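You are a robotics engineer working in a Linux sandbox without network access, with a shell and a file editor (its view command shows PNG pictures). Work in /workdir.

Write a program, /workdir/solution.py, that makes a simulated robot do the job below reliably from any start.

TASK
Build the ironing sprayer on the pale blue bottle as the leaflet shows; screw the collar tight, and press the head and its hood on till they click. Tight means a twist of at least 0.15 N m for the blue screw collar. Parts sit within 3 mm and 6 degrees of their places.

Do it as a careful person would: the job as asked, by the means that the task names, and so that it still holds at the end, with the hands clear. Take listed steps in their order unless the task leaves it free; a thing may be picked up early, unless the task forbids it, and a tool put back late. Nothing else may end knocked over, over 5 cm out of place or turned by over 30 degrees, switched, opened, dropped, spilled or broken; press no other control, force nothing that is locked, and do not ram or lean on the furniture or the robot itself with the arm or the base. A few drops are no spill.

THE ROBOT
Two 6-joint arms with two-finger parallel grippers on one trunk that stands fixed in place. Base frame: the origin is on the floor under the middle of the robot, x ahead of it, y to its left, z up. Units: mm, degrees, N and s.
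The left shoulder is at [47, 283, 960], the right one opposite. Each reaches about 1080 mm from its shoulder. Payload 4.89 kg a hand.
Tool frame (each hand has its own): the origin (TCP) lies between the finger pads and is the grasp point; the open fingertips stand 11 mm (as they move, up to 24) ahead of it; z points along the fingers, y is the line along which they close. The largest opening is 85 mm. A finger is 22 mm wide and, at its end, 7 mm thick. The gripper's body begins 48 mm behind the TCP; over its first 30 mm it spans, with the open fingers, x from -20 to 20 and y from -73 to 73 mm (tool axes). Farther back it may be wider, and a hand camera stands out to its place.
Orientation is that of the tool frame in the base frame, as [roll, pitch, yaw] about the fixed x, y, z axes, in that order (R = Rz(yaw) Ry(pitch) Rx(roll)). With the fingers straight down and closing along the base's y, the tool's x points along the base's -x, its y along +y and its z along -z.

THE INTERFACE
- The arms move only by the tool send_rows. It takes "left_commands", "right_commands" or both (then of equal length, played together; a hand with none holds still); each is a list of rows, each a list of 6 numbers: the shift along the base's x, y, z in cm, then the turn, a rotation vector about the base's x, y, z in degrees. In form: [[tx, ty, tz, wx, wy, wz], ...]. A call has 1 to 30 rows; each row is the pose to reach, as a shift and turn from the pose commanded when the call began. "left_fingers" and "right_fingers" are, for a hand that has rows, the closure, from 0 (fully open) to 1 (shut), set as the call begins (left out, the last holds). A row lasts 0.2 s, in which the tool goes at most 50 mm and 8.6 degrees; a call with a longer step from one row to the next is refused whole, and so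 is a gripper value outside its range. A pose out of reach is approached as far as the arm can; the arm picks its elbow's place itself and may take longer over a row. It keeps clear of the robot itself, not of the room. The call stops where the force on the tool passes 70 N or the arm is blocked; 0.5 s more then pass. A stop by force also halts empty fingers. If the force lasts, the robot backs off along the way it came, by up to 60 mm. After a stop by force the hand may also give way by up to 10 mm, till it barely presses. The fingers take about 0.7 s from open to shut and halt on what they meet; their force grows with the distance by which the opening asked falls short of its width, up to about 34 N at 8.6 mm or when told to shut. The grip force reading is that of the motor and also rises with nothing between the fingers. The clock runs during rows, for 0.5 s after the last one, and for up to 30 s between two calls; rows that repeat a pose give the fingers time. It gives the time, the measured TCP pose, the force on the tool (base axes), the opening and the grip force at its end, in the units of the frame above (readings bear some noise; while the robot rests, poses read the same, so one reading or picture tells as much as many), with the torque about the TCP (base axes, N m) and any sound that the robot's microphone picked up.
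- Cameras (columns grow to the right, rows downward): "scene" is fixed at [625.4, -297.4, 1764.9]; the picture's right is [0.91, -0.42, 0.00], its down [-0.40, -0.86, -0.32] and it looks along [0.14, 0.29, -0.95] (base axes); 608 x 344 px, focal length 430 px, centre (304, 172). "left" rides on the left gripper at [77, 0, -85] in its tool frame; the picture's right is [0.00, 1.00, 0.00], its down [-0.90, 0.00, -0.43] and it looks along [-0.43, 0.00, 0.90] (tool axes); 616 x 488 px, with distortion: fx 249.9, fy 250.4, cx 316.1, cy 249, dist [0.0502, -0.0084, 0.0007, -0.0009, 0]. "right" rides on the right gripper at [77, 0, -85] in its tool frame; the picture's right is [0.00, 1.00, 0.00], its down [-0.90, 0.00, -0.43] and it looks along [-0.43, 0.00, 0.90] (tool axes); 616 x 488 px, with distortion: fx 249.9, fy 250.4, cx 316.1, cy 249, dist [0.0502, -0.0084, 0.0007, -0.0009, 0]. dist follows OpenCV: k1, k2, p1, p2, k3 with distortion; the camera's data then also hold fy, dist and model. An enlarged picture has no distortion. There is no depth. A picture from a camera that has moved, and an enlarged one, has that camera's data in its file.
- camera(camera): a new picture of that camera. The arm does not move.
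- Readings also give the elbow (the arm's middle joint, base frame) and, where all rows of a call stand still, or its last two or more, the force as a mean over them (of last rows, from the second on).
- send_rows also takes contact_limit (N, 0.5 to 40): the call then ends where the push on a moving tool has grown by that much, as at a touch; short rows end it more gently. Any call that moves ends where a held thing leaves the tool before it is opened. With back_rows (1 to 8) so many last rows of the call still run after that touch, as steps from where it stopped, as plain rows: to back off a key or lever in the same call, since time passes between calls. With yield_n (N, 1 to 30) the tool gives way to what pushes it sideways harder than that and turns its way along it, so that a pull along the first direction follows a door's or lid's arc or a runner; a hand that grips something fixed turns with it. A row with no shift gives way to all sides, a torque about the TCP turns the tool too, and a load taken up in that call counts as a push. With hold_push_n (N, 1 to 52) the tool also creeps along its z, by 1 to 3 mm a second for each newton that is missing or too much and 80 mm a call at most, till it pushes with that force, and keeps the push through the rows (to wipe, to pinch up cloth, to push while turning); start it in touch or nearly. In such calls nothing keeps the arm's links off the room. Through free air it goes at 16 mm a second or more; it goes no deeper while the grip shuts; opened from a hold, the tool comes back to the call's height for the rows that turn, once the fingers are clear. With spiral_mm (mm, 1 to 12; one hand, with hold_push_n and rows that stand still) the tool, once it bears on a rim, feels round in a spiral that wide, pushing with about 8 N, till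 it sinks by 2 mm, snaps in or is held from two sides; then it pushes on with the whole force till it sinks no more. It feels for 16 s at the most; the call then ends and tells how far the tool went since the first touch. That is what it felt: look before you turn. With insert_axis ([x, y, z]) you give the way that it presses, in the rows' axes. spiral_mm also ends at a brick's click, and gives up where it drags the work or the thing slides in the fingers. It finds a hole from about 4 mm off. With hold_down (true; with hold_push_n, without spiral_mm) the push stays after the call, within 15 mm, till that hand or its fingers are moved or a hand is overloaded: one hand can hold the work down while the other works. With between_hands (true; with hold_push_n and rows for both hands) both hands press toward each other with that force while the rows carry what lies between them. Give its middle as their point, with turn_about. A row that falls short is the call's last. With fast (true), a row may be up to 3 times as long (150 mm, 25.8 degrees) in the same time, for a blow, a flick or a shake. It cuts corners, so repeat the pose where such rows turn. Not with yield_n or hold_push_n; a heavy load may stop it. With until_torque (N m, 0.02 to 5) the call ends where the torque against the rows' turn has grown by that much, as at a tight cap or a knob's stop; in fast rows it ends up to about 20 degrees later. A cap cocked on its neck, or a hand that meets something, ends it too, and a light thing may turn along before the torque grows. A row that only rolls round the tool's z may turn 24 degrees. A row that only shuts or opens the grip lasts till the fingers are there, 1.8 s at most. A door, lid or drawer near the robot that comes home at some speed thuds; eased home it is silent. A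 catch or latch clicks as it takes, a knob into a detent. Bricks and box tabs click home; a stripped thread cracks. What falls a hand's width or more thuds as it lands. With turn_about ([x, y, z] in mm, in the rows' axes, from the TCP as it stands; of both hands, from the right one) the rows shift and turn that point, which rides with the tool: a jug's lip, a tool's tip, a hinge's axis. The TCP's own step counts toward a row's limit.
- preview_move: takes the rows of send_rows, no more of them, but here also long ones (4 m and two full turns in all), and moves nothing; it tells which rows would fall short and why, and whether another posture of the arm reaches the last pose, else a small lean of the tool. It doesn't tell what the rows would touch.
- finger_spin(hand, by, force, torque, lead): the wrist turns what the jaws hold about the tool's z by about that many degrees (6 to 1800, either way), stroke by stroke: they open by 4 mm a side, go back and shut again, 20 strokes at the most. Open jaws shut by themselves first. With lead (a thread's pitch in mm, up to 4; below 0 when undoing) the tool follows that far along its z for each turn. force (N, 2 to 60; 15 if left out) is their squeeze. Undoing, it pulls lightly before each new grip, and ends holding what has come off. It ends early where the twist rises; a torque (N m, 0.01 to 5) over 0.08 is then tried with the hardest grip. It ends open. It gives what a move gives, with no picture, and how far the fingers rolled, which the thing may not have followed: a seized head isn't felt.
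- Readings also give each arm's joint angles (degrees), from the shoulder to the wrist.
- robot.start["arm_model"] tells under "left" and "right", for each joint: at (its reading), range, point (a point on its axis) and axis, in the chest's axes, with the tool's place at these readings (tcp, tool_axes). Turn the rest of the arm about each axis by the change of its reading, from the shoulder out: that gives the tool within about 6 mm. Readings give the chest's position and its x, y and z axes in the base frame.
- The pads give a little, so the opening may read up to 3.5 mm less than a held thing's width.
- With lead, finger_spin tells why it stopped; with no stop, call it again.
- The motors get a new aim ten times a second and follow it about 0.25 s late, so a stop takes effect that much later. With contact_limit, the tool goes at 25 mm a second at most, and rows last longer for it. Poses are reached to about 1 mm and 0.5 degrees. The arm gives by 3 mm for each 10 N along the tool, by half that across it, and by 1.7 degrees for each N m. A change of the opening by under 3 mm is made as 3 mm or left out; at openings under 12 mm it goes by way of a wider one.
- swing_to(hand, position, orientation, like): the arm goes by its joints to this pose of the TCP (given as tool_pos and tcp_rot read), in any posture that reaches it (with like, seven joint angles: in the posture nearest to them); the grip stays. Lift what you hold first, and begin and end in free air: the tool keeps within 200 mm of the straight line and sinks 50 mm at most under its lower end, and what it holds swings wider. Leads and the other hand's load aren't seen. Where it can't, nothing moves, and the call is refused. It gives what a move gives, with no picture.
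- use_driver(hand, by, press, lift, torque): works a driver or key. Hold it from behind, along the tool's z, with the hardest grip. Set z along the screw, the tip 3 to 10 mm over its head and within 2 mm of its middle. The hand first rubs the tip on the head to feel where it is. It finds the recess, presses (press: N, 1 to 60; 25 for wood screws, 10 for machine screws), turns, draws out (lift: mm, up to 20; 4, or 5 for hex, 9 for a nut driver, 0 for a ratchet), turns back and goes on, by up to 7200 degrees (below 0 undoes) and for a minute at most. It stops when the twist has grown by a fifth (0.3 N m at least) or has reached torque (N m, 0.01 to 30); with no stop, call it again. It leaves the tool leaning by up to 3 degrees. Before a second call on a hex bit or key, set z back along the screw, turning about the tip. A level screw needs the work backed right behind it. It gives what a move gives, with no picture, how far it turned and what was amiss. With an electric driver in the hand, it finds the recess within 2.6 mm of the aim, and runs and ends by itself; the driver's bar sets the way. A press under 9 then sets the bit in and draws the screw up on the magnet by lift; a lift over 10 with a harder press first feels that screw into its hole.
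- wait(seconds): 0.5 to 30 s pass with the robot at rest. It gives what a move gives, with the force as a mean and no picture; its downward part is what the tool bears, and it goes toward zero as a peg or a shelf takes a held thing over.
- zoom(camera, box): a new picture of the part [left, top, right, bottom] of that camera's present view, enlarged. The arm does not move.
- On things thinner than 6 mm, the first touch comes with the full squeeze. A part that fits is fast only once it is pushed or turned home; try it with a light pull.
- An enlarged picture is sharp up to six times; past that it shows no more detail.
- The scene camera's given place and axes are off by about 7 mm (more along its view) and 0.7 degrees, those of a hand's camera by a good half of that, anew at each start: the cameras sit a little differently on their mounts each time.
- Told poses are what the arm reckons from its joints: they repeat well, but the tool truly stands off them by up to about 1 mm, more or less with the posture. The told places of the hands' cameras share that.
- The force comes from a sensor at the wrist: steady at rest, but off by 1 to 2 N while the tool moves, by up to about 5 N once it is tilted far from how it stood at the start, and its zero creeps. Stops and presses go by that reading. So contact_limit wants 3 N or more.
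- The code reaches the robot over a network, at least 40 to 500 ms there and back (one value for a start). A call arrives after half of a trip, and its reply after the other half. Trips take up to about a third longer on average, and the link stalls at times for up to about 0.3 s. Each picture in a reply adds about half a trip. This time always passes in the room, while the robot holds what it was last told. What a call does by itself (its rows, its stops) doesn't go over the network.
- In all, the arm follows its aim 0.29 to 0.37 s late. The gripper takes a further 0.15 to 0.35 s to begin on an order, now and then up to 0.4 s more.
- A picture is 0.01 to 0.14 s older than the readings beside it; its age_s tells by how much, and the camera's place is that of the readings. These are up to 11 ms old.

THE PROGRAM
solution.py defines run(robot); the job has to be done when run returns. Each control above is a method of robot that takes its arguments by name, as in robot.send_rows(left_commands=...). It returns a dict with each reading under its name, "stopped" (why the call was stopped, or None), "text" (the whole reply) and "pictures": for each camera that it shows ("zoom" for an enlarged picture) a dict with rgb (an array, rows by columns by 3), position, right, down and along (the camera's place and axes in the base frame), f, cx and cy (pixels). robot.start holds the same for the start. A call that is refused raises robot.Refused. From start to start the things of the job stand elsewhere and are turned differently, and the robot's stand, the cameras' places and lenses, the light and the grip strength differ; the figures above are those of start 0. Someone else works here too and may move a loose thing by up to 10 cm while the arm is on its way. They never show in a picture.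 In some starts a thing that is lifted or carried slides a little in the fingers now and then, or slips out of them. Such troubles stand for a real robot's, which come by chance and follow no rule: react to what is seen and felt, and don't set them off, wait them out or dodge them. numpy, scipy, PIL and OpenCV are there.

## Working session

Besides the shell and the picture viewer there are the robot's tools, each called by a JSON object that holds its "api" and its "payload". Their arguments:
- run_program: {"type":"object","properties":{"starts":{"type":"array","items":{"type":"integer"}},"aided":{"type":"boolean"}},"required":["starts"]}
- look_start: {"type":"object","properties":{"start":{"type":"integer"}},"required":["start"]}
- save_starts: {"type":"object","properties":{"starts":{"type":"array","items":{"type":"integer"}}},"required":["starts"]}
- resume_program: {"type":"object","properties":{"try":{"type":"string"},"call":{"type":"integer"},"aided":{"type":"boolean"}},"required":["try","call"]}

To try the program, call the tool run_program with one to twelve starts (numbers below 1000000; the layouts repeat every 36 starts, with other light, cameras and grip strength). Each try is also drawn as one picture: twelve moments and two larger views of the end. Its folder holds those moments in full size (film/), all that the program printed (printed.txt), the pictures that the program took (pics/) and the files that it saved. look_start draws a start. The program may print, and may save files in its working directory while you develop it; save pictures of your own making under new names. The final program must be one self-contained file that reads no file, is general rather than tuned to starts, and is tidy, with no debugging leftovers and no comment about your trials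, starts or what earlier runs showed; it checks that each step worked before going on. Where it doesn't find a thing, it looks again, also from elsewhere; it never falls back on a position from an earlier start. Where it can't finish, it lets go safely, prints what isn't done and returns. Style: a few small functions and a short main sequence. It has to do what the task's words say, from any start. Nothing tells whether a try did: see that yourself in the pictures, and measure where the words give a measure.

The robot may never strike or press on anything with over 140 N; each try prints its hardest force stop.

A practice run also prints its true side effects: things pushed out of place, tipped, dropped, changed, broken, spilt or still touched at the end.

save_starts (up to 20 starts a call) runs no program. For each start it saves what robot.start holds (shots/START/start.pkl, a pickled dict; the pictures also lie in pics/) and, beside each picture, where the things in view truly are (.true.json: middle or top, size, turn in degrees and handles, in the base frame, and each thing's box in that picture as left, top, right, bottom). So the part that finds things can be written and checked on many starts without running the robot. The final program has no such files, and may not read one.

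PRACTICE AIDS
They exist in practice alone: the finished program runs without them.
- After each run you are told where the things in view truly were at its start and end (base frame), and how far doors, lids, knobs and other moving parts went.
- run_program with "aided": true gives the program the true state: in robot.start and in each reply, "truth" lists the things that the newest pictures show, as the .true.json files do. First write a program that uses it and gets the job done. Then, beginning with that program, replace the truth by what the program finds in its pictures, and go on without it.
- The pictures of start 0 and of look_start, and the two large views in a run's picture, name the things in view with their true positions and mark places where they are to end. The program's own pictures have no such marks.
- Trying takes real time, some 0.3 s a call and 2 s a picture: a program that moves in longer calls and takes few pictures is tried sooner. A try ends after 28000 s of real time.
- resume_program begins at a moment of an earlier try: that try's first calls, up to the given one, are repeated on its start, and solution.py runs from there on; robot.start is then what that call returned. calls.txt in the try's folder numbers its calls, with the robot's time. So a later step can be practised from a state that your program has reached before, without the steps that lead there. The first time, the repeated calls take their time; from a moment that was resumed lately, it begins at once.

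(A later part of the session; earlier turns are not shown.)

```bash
    seat = bench.places[head] @ part.seat
    views = hand.look_with_both(apply(bench.places[head], [14, 0, 16]), 44)
    place = measure_head(bench, hand, [(part.shape, seat)], views)
    seen, score = fit(part.shape, views, place @ part.seat, [3, 1, 1, 2, 2, 2], 6, [(head_group(bench), place)])
    if score < 0.3:
        raise Trouble(f"the {part.name} is not seen on the head")
    bench.places[part] = seen
    return (inv(place @ part.seat) @ seen)[:3, 3]


def bring_to_head(bench, part, lead):
    """Pick up a part and hold it, measured, at `lead` from its place on the head. Returns the hand and its hold."""
    hand, _, held = pick(bench, part, [bench.right])
    hand.travel(bench.places[head] @ part.seat @ pose([-65, 0, 62]) @ inv(held), 1020)
    hand.other.watch(bench.rim, heading(bench.places[head][:3, 0]))
    place = measure_head(bench, hand, [(part.shape, hand.tool @ held)])
    held = measure_held(hand, part, held, [(head_group(bench), place)])
    ready = place @ part.seat @ pose(lead) @ inv(held)
    hand.move(raised(ready, place[2, 3] + 90 - (ready @ held)[2, 3] if part is trigger else 25), ready, step=15)
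    place = measure_head(bench, hand, [(part.shape, hand.tool @ held)])
    held = measure_held(hand, part, held, [(head_group(bench), place)])
    return hand, held


def slide_on(bench, part):
    """Slide the trigger or the nozzle along the nose, a little high so that the nose's droop cannot jam it."""
    gap = 44.5 - part.low[0] - part.seat[0, 3]
    hand, held = bring_to_head(bench, part, [gap + 1.5, 0, 0])
    seat = bench.places[head] @ part.seat
    hand.settle(seat @ pose([gap, 0, 0.7]) @ inv(held))
    hand.glide(seat @ pose([-0.3, 0, 0.7]) @ inv(held), contact_limit=5)
    check_hold(hand, part)
    hand.open_to(part.width + 12)
    hand.move(raised(hand.aim, 35), step=12)
    if seat_error(bench, hand, part)[0] > 8:
        raise Trouble(f"the {part.name} is not on the nose")


def press_hood(bench):
    """Lower the hood a little behind its place so that its back wall clears the head, draw it forward and press."""
    hand, held = bring_to_head(bench, hood, [-1.5, 0, 24])
    seat = bench.places[head] @ hood.seat
    hand.settle(seat @ pose([-1.6, 0, 21]) @ inv(held))
    hand.glide(seat @ pose([-1.6, 0, 9]) @ inv(held), contact_limit=4)
    hand.glide(seat @ pose([0.2, 0, 5]) @ inv(held), contact_limit=4)
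    clicked = press_till_click(hand, 26 * seat[:3, 2])
    hand.open_to(hood.width + 14)
    hand.move(raised(hand.aim, 40), step=12)
    if not clicked or norm(seat_error(bench, hand, hood)) > 3:
        raise Trouble("the hood does not click on")


def square_up(bench):
    """Squeeze the head lengthwise, which drives trigger and nozzle home, and turn its nose as the leaflet shows."""
    hand = bench.left
    grip = pad_grip([10.5, 0, 18], 70, -90, -35, (0, 6))
    upright = [pose(apply(bench.rim, head.seat[:3, 3]), spin(yaw)) for yaw in np.linspace(heading(bench.places[head][:3, 0]), NOSE_HEADING, 8)]
    bench.right.park()
    hand.open_to(85.5)
    hand.travel(raised(upright[0] @ grip, 40), 1030)
    hand.settle(upright[0] @ grip)
    hand.open_to(65)
    print("length", hand.width)
    hand.move(*[place @ grip for place in upright])
    hand.settle(upright[-1] @ grip)
    hand.open_to(85.5)
    hand.move(raised(hand.aim, 45), step=12)
    bench.places[head] = upright[-1]
    hand.watch(bench.rim, NOSE_HEADING)
    bench.right.travel(bench.right.vantage(apply(upright[-1], [10, 0, 18]), NOSE_HEADING - 30, -15, 250))
    measure_head(bench, bench.right)


STEPS = [(part, lower_in) for part in PARTS[:8]]


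def run(robot):
    bench = Bench(robot)
    find_board(bench)
    for hand in bench.hands:
        survey(bench, hand)
    for part in PARTS:
        step = {head: lambda b, p: press_head(b), trigger: slide_on, nozzle: slide_on, hood: lambda b, p: press_hood(b)}.get(part, lower_in)
        for attempt in range(3):
            try:
                step(bench, part)
                break
            except Trouble as trouble:
                print(part.name, "trouble:", trouble)
                for hand in bench.hands:
                    hand.move(raised(hand.aim, 30))
                    hand.park()
        else:
            return
        bench.mounted.append(part)
        if part is collar:
            screw_collar(bench)
    square_up(bench)
    for hand in bench.hands:
        hand.park()
E
cat > dev/dbg.py <<'E'


# ======== DEV ========
import pickle, os, time, sys, traceback
from PIL import Image
np.set_printoptions(precision=2, suppress=True, linewidth=200)
LOG=open('log.txt','w',buffering=1)
def log(*a): print(*a,file=LOG)
_fit=fit; _n=[0]; CALLS=[0]; TRUTH={}; T0=time.time()
def shape_name(s): return next((k for k,v in globals().items() if v is s and k.isupper()),'grp')
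def overlay(shape,view,place,screens=()):
    im=np.ascontiguousarray((255*(view.rgb/255.)**.8).astype('u1'))
    _,px,_=view.outline(shape,place,screens)
    for p in px: cv2.circle(im,(int(round(p[0]*8)),int(round(p[1]*8))),8,(255,0,255),-1,cv2.LINE_AA,3)
    return im
def fit(shape,views,place,give,reach=0.0,screens=()):
    out,score=_fit(shape,views,place,give,reach,screens)
    by=sys._getframe(1).f_code.co_name
    if by=='calibrate' or (by=='<listcomp>' and shape is NECK): return out,score
    _n[0]+=1; name=f'f{_n[0]:03d}_{shape_name(shape)}'
    im=np.hstack([overlay(shape,v,out,screens) for v in views]); cv2.putText(im,f'{name} {score:.2f} {by}',(5,20),0,.7,(255,255,0),2)
    Image.fromarray(im).save(f'{name}.jpg',quality=85)
    log(f'  {name} {by} c{CALLS[0]}: {out[:3,3]} d={out[:3,3]-place[:3,3]} up={np.degrees(out[:2,2])} yaw={heading(out[:3,0]):.1f} s={score:.2f}')
    return out,score
class Spy:
    def __init__(s,robot): s._r=robot; s.start=robot.start; s.Refused=robot.Refused
    def __getattr__(s,k):
        f=getattr(s._r,k)
        def g(**kw):
            CALLS[0]+=1; r=f(**kw)
            if r.get('truth'):
                for t in (r['truth']['things'] if isinstance(r['truth'],dict) else r['truth']): TRUTH[t['name']]=(CALLS[0],t)
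            extra=[l for l in r['text'].split('\n') if l and not l.startswith(('t:','left_','right_','chest','left joints','right joints')) and k not in('zoom','camera')]
            if extra: log(f'  [{CALLS[0]} {k} t={r.get("t")}]',' | '.join(extra).replace('the force on the tool changed by as much as was asked; the commanded pose now lies on the row\'s line, as far along as the tool got','contact')[:300])
            if k=='send_rows':
                side='left' if 'left_commands' in kw else 'right'
                TRACE.write(f"{CALLS[0]} {sys._getframe(2).f_code.co_name}<{sys._getframe(3).f_code.co_name} {side} n={len(kw[side+'_commands'])} {r[side+'_tool_pos']} {r[side+'_tcp_rot']} F={r[side+'_force']} T={r[side+'_torque']} w={r[side+'_grip_width']} g={r[side+'_grasp_force']}\n")
            return r
        return g
TRACE=open('trace.txt','w',buffering=1)
def tr(*names):
    for n,(c,t) in TRUTH.items():
        if c>=CALLS[0]-2 and any(k in n for k in names): log('   T',n,t['centre'],t['yaw'],t['tilt'],t['foot_top_z'])
def logged(name,after=None):
    f=globals()[name]
    def g(*a,**k):
        if after is None: log(f'== {name}',*[x.name for x in a if isinstance(x,Part)],f'c{CALLS[0]} {time.time()-T0:.0f}s')
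        try: r=f(*a,**k)
        except Trouble as e: log(f'!! {name} c{CALLS[0]}: {e}'); raise
        if after: after(r,*a)
        return r
    globals()[name]=g
for n in ('lower_in','screw_collar','press_head','slide_on','press_hood','square_up','shift_aside'): logged(n)
def _cal(r,h,rim): log('  cal',h.side,r[:3,3],(inv(CAMERA)@h.mount)[:3,3],turn_vector((inv(CAMERA)@h.mount)[:3,:3]))
logged('calibrate',_cal)
logged('best_grip',lambda r,b,p,*a: log('  grip',p.name,r and (r[0].side,[k for k,g in enumerate(a[1]) if g is r[1]],round(r[0].yaw(b.places[p]@r[2])),'room',b.ground(p).room(b.places[p]@r[2],np.vstack([gripper_points(p.width),gripper_points(p.width+9)])))))
logged('working_heading',lambda r,*a: log('  heading',r))
logged('seat_error',lambda r,*a: (log('  seat error',r),tr('head','trigger','nozzle','piston')))
logged('seen_seated',lambda r,b,h,p: (log('  seated',r),tr(p.name)))
_patches=patches; _s=[0]
def patches(view,board):
    found=list(_patches(view,board)); _s[0]+=1
    pickle.dump((dict(rgb=cv2.imencode('.png',view.rgb)[1],f=view.focal,c=view.centre,camera=view.camera,tool=view.tool),board),open(f'survey{_s[0]:02d}.pkl','wb'))
    Image.fromarray(view.rgb).save(f'survey{_s[0]:02d}.jpg',quality=85)
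    return found
logged('survey',lambda r,b,h,*a: log('  survey',_s[0],h.side,f'c{CALLS[0]}',[(round(m,2),(inv(b.board)@p)[:3,3].round().tolist(),round(heading(p[:3,0]))) for m,p in (r or [])[:3]] if a else {p.name:(inv(b.board)@q)[:2,3].round().tolist() for p,q in b.places.items()}))
_run=run
def run(robot):
    try: _run(Spy(robot))
    except Exception: log(traceback.format_exc()); print(traceback.format_exc()[-600:])
    log(f'end c{CALLS[0]} {time.time()-T0:.0f}s')
E
cat > mk.sh <<'E'
#!/bin/sh
cd /workdir && cat dev/a.py dev/b.py dev/dbg.py > solution.py && cat dev/a.py dev/b.py > dev/main.py && python -m py_compile solution.py
E
chmod +x mk.sh && ./mk.sh && cat > /tmp/c.py <<'E'
import sys,time; sys.path.insert(0,'dev'); sys.path.insert(0,'.')
t=time.time()
from main import *
print(time.time()-t)
import pickle
np.set_printoptions(precision=2,suppress=True,linewidth=200)
for p in PARTS: print(p.name,len(p.cloud),p.low,p.high,p.size)
def mk(d): return View(dict(rgb=d['rgb'],f=d['f'],cx=d['c'][0]+.5,cy=d['c'][1]+.5),d['tool'],d['camera'],[])
for s in (8,22,1):
    K,board,rims=pickle.load(open(f'runs/027_start{s}/views.pkl','rb'))
    for n in ('left0','right0','right1'):
        t=time.time(); v=mk(K[n]); found=list(patches(v,board)); print(s,n,[(h,round(float(sh),2),len(px)) for h,sh,px in found])
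        for p in PARTS:
            r=sightings(v,found,p,board)
            if r: print('   ',p.name,[(round(m,2),(inv(board)@q)[:3,3].round().tolist(),round(heading(q[:3,0]))) for m,q in r[:3]])
        print(time.time()-t)
E
python /tmp/c.py
```

```text
1.5456738471984863
seal 1464 [-13.3 -13.7   0.1] [13.7 13.3  7.9] 19.486148926865976
barrel 2500 [-13.3 -13.7   0.1] [13.7 13.3 50.8] 31.735193397866666
dip tube 2464 [-6.1 -5.6  0.1] [ 5.6  6.1 79.4] 40.50391956342004
ball 271 [-3.4 -3.8  1.4] [3.8 3.4 7.9] 6.040074502851765
spring 703 [-6.1 -5.6  0.1] [ 5.6  6.1 23.5] 14.329514995281592
piston 2451 [-6.1 -6.5  0.1] [ 6.5  6.1 45.6] 24.432406758238127
bush 2376 [-13.3 -13.7   0.1] [13.7 13.3  7.9] 19.486148926865976
collar 2500 [-16.9 -17.3   0.1] [17.3 16.9 20.9] 26.324513290847374
head 2500 [-19.6  -8.3   0.1] [41.6  8.8 26.1] 34.32874160233667
trigger 2500 [ -4.3  -7.4 -45.4] [11.9  7.   7.9] 28.769297871168146
nozzle 2500 [ 0.2 -7.4 -7.7] [18.2  7.   7.9] 13.916896205691842
hood 2500 [-21.4 -11.9   0.1] [19.1 11.5 22.2] 25.866097502329183
8 left0 [('grey', 0.2, 41), ('grey', -0.72, 1429), ('grey', -1.39, 354), ('grey', 0.29, 1133), ('grey', -0.04, 760), ('grey', -1.07, 21), ('grey', -0.67, 53), ('grey', 0.08, 3030), ('grey', 0.15, 127), ('blue', -0.74, 69), ('green', -0.33, 695)]
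    seal [(1.04, [-120.0, 110.0, 8.0], 90), (0.78, [-119.0, 109.0, 0.0], 0)]
    dip tube [(0.92, [-120.0, 240.0, 0.0], 90), (0.46, [-117.0, 244.0, 0.0], 0)]
    ball [(0.94, [-15.0, 120.0, 16.0], 90), (0.85, [-7.0, 120.0, 0.0], 0), (0.47, [-119.0, 174.0, 0.0], 0)]
    spring [(0.91, [-52.0, -26.0, 0.0], 0), (0.64, [-104.0, 266.0, 0.0], 0)]
    piston [(0.93, [-69.0, 75.0, 0.0], 0)]
0.23932147026062012
8 right0 [('grey', 0.32, 2993), ('grey', -1.75, 59), ('grey', -0.21, 774), ('grey', 0.16, 2828), ('grey', -0.31, 347), ('grey', -0.31, 38), ('grey', 0.27, 30), ('grey', 0.53, 48), ('grey', 0.46, 33), ('grey', 0.58, 75), ('grey', 0.57, 54), ('grey', 0.58, 264), ('blue', -0.15, 3254), ('blue', -0.26, 1181), ('green', -0.55, 89), ('red', -0.37, 1005), ('yellow', 0.13, 2021)]
    barrel [(0.49, [-21.0, 6.0, -0.0], 0), (0.48, [-123.0, -254.0, 0.0], 0)]
    spring [(0.9, [-52.0, -27.0, 0.0], 0)]
    bush [(1.19, [-120.0, -110.0, 8.0], 90), (0.87, [-118.0, -110.0, 0.0], 0)]
    collar [(0.9, [-89.0, -194.0, 0.0], 0)]
    head [(0.84, [-120.0, -269.0, 14.0], 90), (0.68, [-116.0, -265.0, 0.0], 90), (0.65, [-8.0, 15.0, 0.0], -120)]
    trigger [(1.14, [-10.0, -124.0, 64.0], 90), (0.78, [0.0, -124.0, 45.0], 90), (0.78, [1.0, -123.0, 45.0], 105)]
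    nozzle [(1.19, [-10.0, -214.0, 22.0], 90), (0.92, [-2.0, -199.0, 8.0], -90), (0.91, [-2.0, -218.0, 8.0], 90)]
    hood [(0.72, [-90.0, -194.0, 0.0], 120), (0.71, [-90.0, -194.0, 0.0], 135), (0.71, [-89.0, -194.0, 0.0], 0)]
0.3667895793914795
8 right1 [('grey', 0.48, 4455), ('grey', -1.61, 34), ('grey', 0.44, 24), ('grey', 0.45, 63), ('grey', 0.44, 57), ('grey', 0.49, 45), ('blue', -0.2, 3988), ('blue', -0.11, 2691), ('red', -0.37, 1238)]
    barrel [(0.45, [-123.0, -267.0, 0.0], 0)]
    collar [(0.89, [-89.0, -194.0, 0.0], 0), (0.7, [-38.0, -347.0, 0.0], 0)]
    head [(1.06, [-120.0, -269.0, 14.0], 90), (0.7, [-116.0, -265.0, 0.0], 90), (0.56, [-115.0, -266.0, 0.0], 105)]
    trigger [(0.51, [-48.0, -345.0, 45.0], -150), (0.51, [-47.0, -345.0, 45.0], -165), (0.5, [-47.0, -346.0, 45.0], 180)]
    nozzle [(1.21, [-10.0, -214.0, 22.0], 90), (0.86, [-2.0, -191.0, 8.0], -90), (0.85, [-2.0, -209.0, 8.0], 90)]
    hood [(0.88, [-39.0, -347.0, 0.0], -150), (0.88, [-39.0, -346.0, 0.0], 30), (0.81, [-39.0, -346.0, 0.0], 45)]
0.34653472900390625
22 left0 [('grey', 0.37, 3964), ('grey', -0.71, 1343), ('grey', -1.4, 303), ('grey', 0.27, 1147), ('grey', 0.21, 790), ('grey', 0.21, 2480), ('grey', -0.64, 21), ('grey', -0.44, 495), ('grey', 0.17, 112), ('blue', -0.69, 93), ('green', -0.32, 645)]
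    seal [(1.17, [-120.0, 110.0, 8.0], 90), (0.8, [-118.0, 110.0, 0.0], 0)]
    barrel [(0.86, [-166.0, 40.0, 0.0], 0), (0.49, [-22.0, -7.0, 0.0], 0)]
    dip tube [(0.91, [-120.0, 240.0, 0.0], 90), (0.46, [-116.0, 245.0, 0.0], 0)]
    ball [(1.03, [-15.0, 120.0, 16.0], 90), (0.87, [-6.0, 119.0, -0.0], 0), (0.57, [-118.0, 174.0, 0.0], 0)]
    spring [(0.92, [-61.0, -69.0, 0.0], 0), (0.64, [-102.0, 266.0, 0.0], 0)]
    piston [(0.93, [27.0, 146.0, 0.0], 0)]
    head [(0.65, [-10.0, -17.0, -0.0], 105), (0.65, [-12.0, -12.0, -0.0], -75), (0.65, [-12.0, -12.0, -0.0], -60)]
0.3023195266723633
22 right0 [('grey', 0.16, 1598), ('grey', 0.46, 2441), ('grey', -1.52, 91), ('grey', -0.12, 608), ('grey', 0.07, 2369), ('grey', -0.29, 308), ('grey', 0.61, 57), ('grey', 0.56, 27), ('grey', 0.67, 33), ('blue', -0.05, 3178), ('blue', -0.2, 2567), ('blue', -0.27, 1177), ('red', -0.23, 1067), ('yellow', 0.15, 2045)]
    barrel [(0.51, [-123.0, -250.0, 0.0], 0)]
    ball [(0.65, [-66.0, -166.0, 0.0], 0)]
    spring [(0.94, [-61.0, -69.0, 0.0], 0), (0.6, [-166.0, 39.0, 0.0], 0)]
    bush [(1.2, [-120.0, -110.0, 8.0], 90), (0.9, [-119.0, -109.0, 0.0], 0)]
    collar [(0.91, [-72.0, -164.0, 0.0], 0), (0.57, [-60.0, -284.0, 0.0], 0)]
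    head [(0.63, [-120.0, -269.0, 14.0], 90), (0.57, [-118.0, -261.0, 0.0], 90), (0.55, [-118.0, -256.0, 0.0], -90)]
    trigger [(1.15, [-10.0, -124.0, 64.0], 90), (0.76, [-2.0, -123.0, 45.0], 90), (0.76, [-1.0, -123.0, 45.0], 105)]
    nozzle [(1.12, [-10.0, -214.0, 22.0], 90), (0.93, [-4.0, -199.0, 8.0], -90), (0.89, [-4.0, -218.0, 8.0], 90)]
    hood [(0.7, [-72.0, -164.0, 0.0], 180), (0.7, [-72.0, -164.0, 0.0], 0), (0.7, [-72.0, -163.0, 0.0], 15)]
0.34497785568237305
22 right1 [('grey', 0.48, 4031), ('grey', -1.7, 53), ('grey', 0.61, 54), ('grey', 0.5, 126), ('blue', -0.25, 3588), ('blue', -0.06, 3041), ('red', -0.39, 1139)]
    barrel [(0.48, [-124.0, -267.0, 0.0], 0)]
    collar [(0.91, [-72.0, -164.0, 0.0], 0), (0.65, [-63.0, -287.0, 0.0], 0)]
    head [(1.11, [-120.0, -269.0, 14.0], 90), (0.74, [-118.0, -265.0, 0.0], 90), (0.56, [-117.0, -265.0, 0.0], 105)]
    trigger [(0.5, [-69.0, -290.0, 45.0], 180), (0.5, [-69.0, -290.0, 45.0], 165), (0.5, [-69.0, -288.0, 45.0], -150)]
    nozzle [(1.14, [-10.0, -214.0, 22.0], 90), (0.87, [-4.0, -209.0, 8.0], 90), (0.86, [-4.0, -191.0, 8.0], -90)]
    hood [(0.89, [-63.0, -287.0, 0.0], 15), (0.89, [-63.0, -288.0, 0.0], -165), (0.8, [-63.0, -287.0, 0.0], -150)]
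0.26197266578674316
1 left0 [('grey', -0.71, 1376), ('grey', -1.37, 308), ('grey', 0.28, 1156), ('grey', -0.1, 640), ('grey', 0.16, 2568), ('grey', -0.5, 449), ('grey', 0.15, 124), ('green', -0.5, 718)]
    seal [(1.1, [-120.0, 110.0, 8.0], 90), (0.81, [-119.0, 110.0, 0.0], 0)]
    barrel [(0.49, [-22.0, -6.0, 0.0], 0)]
    dip tube [(0.93, [-120.0, 240.0, 0.0], 90), (0.47, [-117.0, 245.0, 0.0], 0)]
    ball [(1.11, [-15.0, 120.0, 16.0], 90), (0.8, [-7.0, 120.0, 0.0], 0), (0.54, [-119.0, 174.0, 0.0], 0)]
    spring [(0.93, [-64.0, 134.0, 0.0], 0), (0.63, [-104.0, 266.0, 0.0], 0)]
    piston [(0.91, [-33.0, 52.0, 0.0], 0)]
    head [(0.66, [-11.0, -15.0, 0.0], 105), (0.63, [-12.0, -15.0, 0.0], 90), (0.63, [-13.0, -11.0, 0.0], -60)]
0.24344897270202637
1 right0 [('grey', 0.38, 2649), ('grey', 0.35, 2658), ('grey', 0.1, 2506), ('grey', -0.16, 382), ('grey', -0.44, 30), ('blue', -0.02, 4013), ('blue', -0.27, 1184), ('green', -0.53, 713), ('red', -0.22, 1049), ('yellow', 0.17, 2093)]
    barrel [(0.89, [-65.0, -111.0, 0.0], 0), (0.55, [-122.0, -252.0, 0.0], 0), (0.48, [-22.0, 5.0, 0.0], 0)]
    piston [(0.73, [-32.0, 54.0, 0.0], 0)]
    bush [(1.17, [-120.0, -110.0, 8.0], 90), (0.88, [-119.0, -111.0, 0.0], 0)]
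    collar [(0.83, [-120.0, -185.0, 0.0], 90), (0.63, [-119.0, -189.0, 0.0], 0)]
    head [(0.72, [-120.0, -269.0, 14.0], 90), (0.66, [-12.0, 13.0, 0.0], -90), (0.66, [-11.0, 13.0, 0.0], -105)]
    trigger [(0.99, [-10.0, -124.0, 64.0], 90), (0.77, [-1.0, -125.0, 45.0], 90), (0.75, [0.0, -125.0, 45.0], 105)]
    nozzle [(1.17, [-10.0, -214.0, 22.0], 90), (0.91, [-2.0, -201.0, 8.0], -90), (0.89, [-3.0, -220.0, 8.0], 90)]
    hood [(0.88, [-119.0, -190.0, 0.0], -60), (0.87, [-119.0, -189.0, 0.0], 120), (0.82, [-118.0, -189.0, 0.0], -45)]
0.2732546329498291
1 right1 [('grey', 0.46, 4214), ('grey', -1.38, 29), ('blue', -0.18, 4533), ('blue', -0.1, 2765), ('red', -0.36, 1141)]
    barrel [(0.48, [-123.0, -268.0, 0.0], 0)]
    collar [(0.91, [-26.0, -340.0, 0.0], 0), (0.87, [-120.0, -185.0, 0.0], 90), (0.63, [-119.0, -188.0, 0.0], 0)]
    head [(1.08, [-120.0, -269.0, 14.0], 90), (0.72, [-116.0, -266.0, 0.0], 90), (0.56, [-116.0, -267.0, 0.0], 105)]
    trigger [(0.46, [-34.0, -340.0, 45.0], 150), (0.46, [-34.0, -339.0, 45.0], -165), (0.46, [-35.0, -341.0, 45.0], 135)]
    nozzle [(1.26, [-10.0, -214.0, 22.0], 90), (0.86, [-2.0, -192.0, 8.0], -90), (0.86, [-2.0, -210.0, 8.0], 90)]
    hood [(0.88, [-119.0, -189.0, 0.0], -60), (0.88, [-119.0, -188.0, 0.0], 120), (0.85, [-119.0, -188.0, 0.0], 135)]
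0.22659707069396973
```

```bash
cd /workdir && ls && ls dev && cat mk.sh && wc -l dev/a.py dev/b.py dev/dbg.py && cat dev/a.py
```

```text
__pycache__
dev
lay.py
mk.sh
pics
runs
shots
solution.py
start0
a.py
b.py
base.py
core.py
core_v1.py
dbg.py
debug.py
e0.py
e1.py
e2.py
exp.py
main.py
mont.py
r1.py
r2.py
s1.py
t1.py
t2.py
t3.py
t4.py
t5.py
t6.py
t7.py
views_head.pkl
views_hood.pkl
#!/bin/sh
cd /workdir && cat dev/a.py dev/b.py dev/dbg.py > solution.py && cat dev/a.py dev/b.py > dev/main.py && python -m py_compile solution.py
  318 dev/a.py
  789 dev/b.py
   71 dev/dbg.py
 1178 total
"""Build the ironing sprayer. Lengths are in mm, angles in degrees, poses are 4 x 4 matrices."""
import cv2
import numpy as np
from scipy.ndimage import map_coordinates
from scipy.optimize import least_squares
from scipy.spatial import ConvexHull
from scipy.spatial.transform import Rotation


class Trouble(Exception):
    """A step did not come out as it should."""


# ---------------------------------------------------------------- poses

def pose(position=(0, 0, 0), rotation=None):
    result = np.eye(4)
    result[:3, 3] = position
    if rotation is not None:
        result[:3, :3] = rotation
    return result


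def turn(vector):
    return Rotation.from_rotvec(vector, degrees=True).as_matrix()


def turn_vector(rotation):
    return Rotation.from_matrix(rotation).as_rotvec(degrees=True)


def spin(yaw):
    return turn([0, 0, yaw])


def attitude(yaw, lean=0.0):
    """Fingers down; a positive lean swings the camera up over the fingertips."""
    return spin(yaw) @ turn([0, lean, 0]) @ np.diag([-1.0, 1.0, -1.0])


def apply(frame, points):
    return np.asarray(points, float) @ frame[:3, :3].T + frame[:3, 3]


def shifted(frame, shift):
    return pose(frame[:3, 3] + shift, frame[:3, :3])


def raised(frame, height):
    return shifted(frame, [0, 0, height])


def nudged(frame, change):
    """The frame shifted by change[:3] and turned about its origin by change[3:]."""
    return pose(frame[:3, 3] + change[:3], turn(change[3:]) @ frame[:3, :3])


def wrap(angle):
    return (angle + 180) % 360 - 180


def heading(vector):
    return np.degrees(np.arctan2(vector[1], vector[0]))


def tilt(frame):
    return np.degrees(np.arccos(np.clip(frame[2, 2], -1, 1)))


inv = np.linalg.inv
norm = np.linalg.norm


# ---------------------------------------------------------------- shapes

def line(start, end, spacing=0.8):
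    start, end = np.array(start, float), np.array(end, float)
    count = int(np.clip(norm(end - start) / spacing, 2, 40))
    points = start + np.outer((np.arange(count) + 0.5) / count, end - start)
    return np.c_[points, np.tile((end - start) / norm(end - start), (count, 1))]


def ring(radius, height):
    a = np.linspace(0, 2 * np.pi, int(30 + 4 * radius), endpoint=False)
    return np.c_[radius * np.cos(a), radius * np.sin(a), height + 0 * a, -np.sin(a), np.cos(a), 0 * a]


class Lathe:
    """A round body: rows of (height, inner radius, outer radius), and its edges worth fitting."""

    def __init__(self, rows, rings, walls=()):
        self.rows, self.walls = np.array(rows, float), walls
        self.rings = [ring(*each) for each in rings]

    def edges(self, eye):
        sides = []
        for radius, low, high in self.walls:
            if norm(eye[:2]) > max(3 * radius, 0.3 * abs(eye[2])):
                for sign in (1, -1):
                    x, y, _ = spin(heading(eye) + sign * np.degrees(np.arccos(radius / norm(eye[:2]))))[:, 0] * radius
                    sides.append(line([x, y, low], [x, y, high]))
        return np.vstack(self.rings + sides)

    def holds(self, points):
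        radius, z = norm(points[..., :2], axis=-1), points[..., 2]
        heights, inner, outer = self.rows.T
        return ((z > heights[0]) & (z < heights[-1] - 0.1)
                & (radius > np.interp(z, heights, inner) + 0.1) & (radius < np.interp(z, heights, outer) - 0.1))


class Ball:
    def __init__(self, radius):
        self.radius = radius

    def edges(self, eye):
        facing = Rotation.align_vectors([eye - [0, 0, self.radius]], [[0, 0, 1]])[0].as_matrix()
        outline = ring(self.radius, 0)
        return np.c_[outline[:, :3] @ facing.T + [0, 0, self.radius], outline[:, 3:] @ facing.T]

    def holds(self, points):
        return norm(points - [0, 0, self.radius], axis=-1) < self.radius - 0.2


class Hull:
    """A convex body along x: rows of (x, bottom, top, half width), grown all round by its edges' radius."""

    def __init__(self, rows, radius=0.0):
        corners = np.array([[x, side * half, z] for x, low, high, half in rows for side in (1, -1) for z in (low, high)])
        rounding = np.array([turn([0, up, 0])[:, 0] @ spin(yaw) for up in range(-90, 91, 30) for yaw in range(0, 360, 30)])
        hull = ConvexHull((corners[:, None] + radius * rounding).reshape(-1, 3) if radius else corners)
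        self.faces = np.unique(hull.equations.round(6), axis=0)
        ridges = [(hull.points[np.delete(hull.simplices[face], k)], hull.equations[[face, beside]])
                  for face, others in enumerate(hull.neighbors) for k, beside in enumerate(others) if face < beside]
        self.ridges = [(line(*ends), faces) for ends, faces in ridges if norm(ends[0] - ends[1]) > 2.5]

    def edges(self, eye):
        return np.vstack([points for points, faces in self.ridges if np.prod(faces @ [*eye, 1]) < 0])

    def holds(self, points):
        return (points @ self.faces[:, :3].T + self.faces[:, 3] < -0.1).all(axis=-1)


class Group:
    """Shapes fixed to each other, each with its pose in the group."""

    def __init__(self, *members):
        self.members = [member if isinstance(member, tuple) else (member, pose()) for member in members]

    def edges(self, eye):
        found = [(shape.edges(apply(inv(place), eye)), place) for shape, place in self.members]
        return np.vstack([np.c_[apply(place, e[:, :3]), e[:, 3:] @ place[:3, :3].T] for e, place in found])

    def holds(self, points):
        return np.any([shape.holds(apply(inv(place), points)) for shape, place in self.members], axis=0)


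def block(x0, x1, half, z0, z1, radius=0.0):
    return Hull([(x, z0 + radius, z1 - radius, half - radius) for x in (x0 + radius, x1 - radius)], radius)


NECK = Lathe([(-22, 11.5, 13.85), (0, 11.5, 13.85)], [(11.5, 0), (13.85, 0)])
SEAL = Lathe([(0, 9.3, 11.2), (6, 9.3, 11.2), (6.1, 9.3, 13.9), (8, 9.3, 13.9), (8.5, 9.8, 13.9), (9, 10.3, 13.4)],
             [(13.9, 8.5), (13.9, 6.3), (10.3, 9), (11.2, 0)], [(11.2, 0, 6)])
BARREL = Lathe([(0, 3.4, 8.5), (3, 7, 9), (49, 7, 9), (49.1, 7, 13.9), (50.8, 7, 13.9), (51.5, 7.7, 13.9), (52, 8.2, 13.4)],
               [(13.9, 51.5), (13.9, 49.4), (8.2, 52), (7, 50.8), (8.5, 0)], [(9, 4, 48)])
TUBE = Lathe([(0, -1, 2.9), (72.4, -1, 2.9), (73.2, -1, 6.55), (78, 3, 6.55), (79.4, 4, 6.55), (80, 4.5, 6)],
             [(6.55, 79.4), (6.55, 73.3), (4.5, 80), (3.05, 78)], [(2.9, 3, 72), (6.55, 73.5, 79)])
BALL = Ball(4.3)
SPRING = Lathe([(0, 5.3, 6.3), (24, 5.3, 6.3)], [(6.3, 23.3), (5.3, 0.7), (6.3, 0.5)], [(6.3, 0, 24)])
PISTON = Lathe([(0, -1, 5.5), (2, -1, 6.7), (9, -1, 6.7), (9.1, -1, 3.6), (43, -1, 3.6), (46, -1, 2.3)],
               [(6.7, 8.8), (6.7, 2), (2.3, 46), (3.6, 43)], [(3.6, 9, 43), (6.7, 2, 9)])
BUSH = Lathe([(0, 3.9, 6.6), (5, 3.9, 6.6), (5.1, 3.9, 13.9), (7.5, 3.9, 13.9), (8, 4.1, 13.4)],
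             [(13.9, 7.5), (13.9, 5.2), (4, 7.9)], [(6.6, 1, 5)])
COLLAR = Lathe([(0, 15, 17.9), (18.5, 15, 17.9), (18.6, 4.9, 17.5), (21, 4.9, 17.5), (21.5, 4.9, 17)],
               [(17.5, 21), (4.9, 21.5), (17.8, 0)], [(17.9, 0, 18)])
NOSE = Hull([(16, 14.5, 21.5, 3.5), (39.7, 14.5, 21.5, 3.5), (41.8, 15.5, 20.5, 2.5)])
HEAD = Group(block(-20, 16, 9, 9, 27, 2), NOSE, Lathe([(0, -1, 9), (9, -1, 9)], [(9, 0.4)], [(9, 0.5, 8.5)]))
BLADE = [(8, -4.8, 5, 7), (17.5, -3.4, 3.6, 7), (28.5, -1, 4.6, 6.8), (38.5, 3.2, 8.2, 6.6), (46.3, 9.7, 13.4, 6.4)]
TRIGGER = Group(block(-5, 5, 8, -8, 8), *[(Hull(rows), pose(rotation=turn([0, 90, 0]))) for rows in zip(BLADE, BLADE[1:])])
NOZZLE = block(0, 18.8, 8, -8, 8)
HOOD = Hull([(-19.5, 5.9, 15.4, 10.5), (-15.6, 2, 19.8, 10.5), (0.6, 2, 21.4, 10.5), (17.6, 2, 19.7, 10.5)], 2)


# ---------------------------------------------------------------- seeing

CAMERA = pose([76.7, 0, -84.8], np.array([[0, 1, 0], [-0.9039, 0, -0.4278], [-0.4278, 0, 0.9039]]).T)


def fingertip(width):
    """How far the fingertips stand ahead of the TCP at this opening."""
    return np.sqrt(57.5 ** 2 - (width / 2 - 5.5) ** 2) - 33


def finger_shape(width):
    """The fingers and their links, as far as they hide things from a camera (tool frame)."""
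    tip = fingertip(width)
    boxes = [(11.3, -0.3, 7.5, tip - 38, tip + 0.3), (8, 7, 14, tip - 38, tip - 3), (20, -3, 30, tip - 90, tip - 33)]
    return Group(*[(block(-x, x, (far - near) / 2, low, high), pose([0, side * (width + near + far) / 2, 0]))
                   for x, near, far, low, high in boxes for side in (1, -1)])


class View:
    """An enlarged (so undistorted) picture with the pose of its camera."""

    def __init__(self, picture, tool, camera, screens):
        self.rgb, self.tool, self.camera, self.screens = picture["rgb"], tool, camera, screens
        self.focal, self.centre = picture["f"], np.array([picture["cx"], picture["cy"]]) - 0.5
        self.image = cv2.GaussianBlur(np.log(self.rgb + np.float32(20)), (0, 0), 1.3)
        self.slope = np.stack(np.gradient(self.image, axis=(1, 0)), axis=-1)
        self.grain = max(float(np.median(norm(self.slope[::4, ::4, :, 0], axis=-1))), 0.002)

    @property
    def eye(self):
        return self.camera[:3, 3]

    def project(self, points):
        seen = apply(inv(self.camera), points)
        return self.centre + self.focal * seen[..., :2] / seen[..., 2:]

    def point(self, pixel, height):
        """Where the ray through a pixel meets the level plane at this height."""
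        pixel = (np.asarray(pixel, float) - self.centre) / self.focal
        ray = np.concatenate([pixel, np.ones_like(pixel[..., :1])], axis=-1) @ self.camera[:3, :3].T
        return self.eye + ray * (height - self.eye[2]) / ray[..., 2:]

    def scale(self, point):
        return self.focal / apply(inv(self.camera), point)[2]

    def outline(self, shape, place, screens=()):
        """The shape's unhidden edge points (its own frame), their pixels and their normals in the picture."""
        edges = shape.edges(apply(inv(place), self.eye))
        points = apply(place, edges[:, :3])
        toward = (self.eye - points) / norm(self.eye - points, axis=1, keepdims=True)
        rays = points[:, None] + toward[:, None] * np.geomspace(0.5, 90, 45)[:, None]
        keep = np.ones(len(points), bool)
        for body, where in [(shape, place), *self.screens, *screens]:
            keep &= ~body.holds(apply(inv(where), rays)).any(axis=1)
        pixels = self.project(points)
        along = self.project(points + 0.01 * edges[:, 3:] @ place[:3, :3].T) - pixels
        keep &= norm(along, axis=1) > 0.002 * self.scale(place[:3, 3])
        normals = along[:, ::-1] * [1, -1] / (norm(along, axis=1, keepdims=True) + 1e-12)
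        return edges[keep, :3], pixels[keep], normals[keep]

    def best_shift(self, pixels, normals, reach):
        """The shift of an outline, within reach (pixels), that lays it best on the picture's edges."""
        best, size = np.zeros(2), np.array(self.rgb.shape[1::-1])
        pick = slice(None, None, max(1, len(pixels) // 150))
        pixels, normals = pixels[pick], normals[pick]
        for span, step in ((reach, 2.0), (2, 1.0)):
            steps = np.arange(-span, span + 0.1, step)
            shifts = best + np.stack(np.meshgrid(steps, steps), axis=-1).reshape(-1, 2)
            spots = np.clip(np.rint(pixels + shifts[:, None]).astype(int), 0, size - 1)
            across = norm(np.einsum("spck,pk->spc", self.slope[spots[..., 1], spots[..., 0]], normals), axis=-1)
            scores = (across / (across + 8 * self.grain)).mean(axis=1)
            best = shifts[scores.argmax()]
        return best, scores.max()

    def nearest_edges(self, pixels, normals, span):
        """For each outline point: the offset of the clearest edge near it, and how much to trust that edge."""
        steps = np.arange(-np.ceil(span) - 1, np.ceil(span) + 1.1, 0.5)
        spots = pixels[:, None] + steps[:, None] * normals[:, None]
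        colours = np.stack([map_coordinates(self.image[..., c], [spots[..., 1], spots[..., 0]], order=1, mode="nearest")
                            for c in range(3)], axis=-1)
        slope, steps = norm(colours[:, 2:] - colours[:, :-2], axis=-1), steps[1:-1]
        before, peak, after = slope[:, :-2], slope[:, 1:-1], slope[:, 2:]
        merit = (peak >= before) * (peak >= after) * peak * np.exp(-0.5 * (steps[1:-1] / span) ** 2)
        at = np.arange(len(pixels)), merit.argmax(axis=1)
        fine = 0.25 * (before - after)[at] / ((before - 2 * peak + after)[at] - 1e-9)
        trust = np.clip((peak[at] / self.grain - 2) / 4, 0, 1) * (merit[at] > 0)
        return steps[1:-1][at[1]] + np.clip(fine, -0.5, 0.5), trust


def matches(shape, place, view, span, screens=()):
    """Edge points of the shape with the picture's edges that they belong to; span is in mm."""
    points, pixels, normals = view.outline(shape, place, screens)
    offsets, trust = view.nearest_edges(pixels, normals, max(2.0, span * view.scale(place[:3, 3])))
    return points, pixels + offsets[:, None] * normals, normals, trust


def misfit(place, view, match):
    points, found, normals, trust = match
    return ((view.project(apply(place, points)) - found) * normals).sum(axis=1) * trust


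def fit(shape, views, place, give, reach=0.0, screens=()):
    """Fit a shape to pictures. give: the doubt in x, y, z and the three turns. Returns the pose and a 0-1 score."""
    give = np.array(give, float)
    free = give > 0
    if reach:
        view, middle = views[0], apply(place, shape.edges(apply(inv(place), views[0].eye))[:, :3].mean(axis=0))
        _, pixels, normals = view.outline(shape, place, screens)
        if len(pixels) < 12:
            return place, 0.0
        shift, _ = view.best_shift(pixels, normals, reach * view.scale(middle))
        moves = np.array([view.project(middle + axis * doubt * 0.01) - view.project(middle) for axis, doubt in zip(np.eye(3), give)]).T
        place = shifted(place, give[:3] * 0.01 * (np.linalg.pinv(moves) @ shift))
    change = np.zeros(6)

    def moved(values):
        change[free] = values * give[free]
        return nudged(place, change)

    values = np.zeros(free.sum())
    for span in (0.9, 0.5, 0.3, 0.2):
        now = moved(values)
        found = [matches(shape, now, view, span, screens) for view in views]

        def residuals(v):
            errors = np.concatenate([misfit(moved(v), view, match) for view, match in zip(views, found)])
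            return np.r_[errors / (1 + (errors / (5 * span)) ** 2) ** 0.4, 2 * v]

        values = least_squares(residuals, values, method="lm", max_nfev=60).x
    place = moved(values)
    good = np.concatenate([match[3] * (abs(misfit(place, view, match)) < max(1.2, 0.25 * view.scale(place[:3, 3])))
                           for view, match in zip(views, found)])
    return place, float(good.sum() / max(len(good), 20))
```

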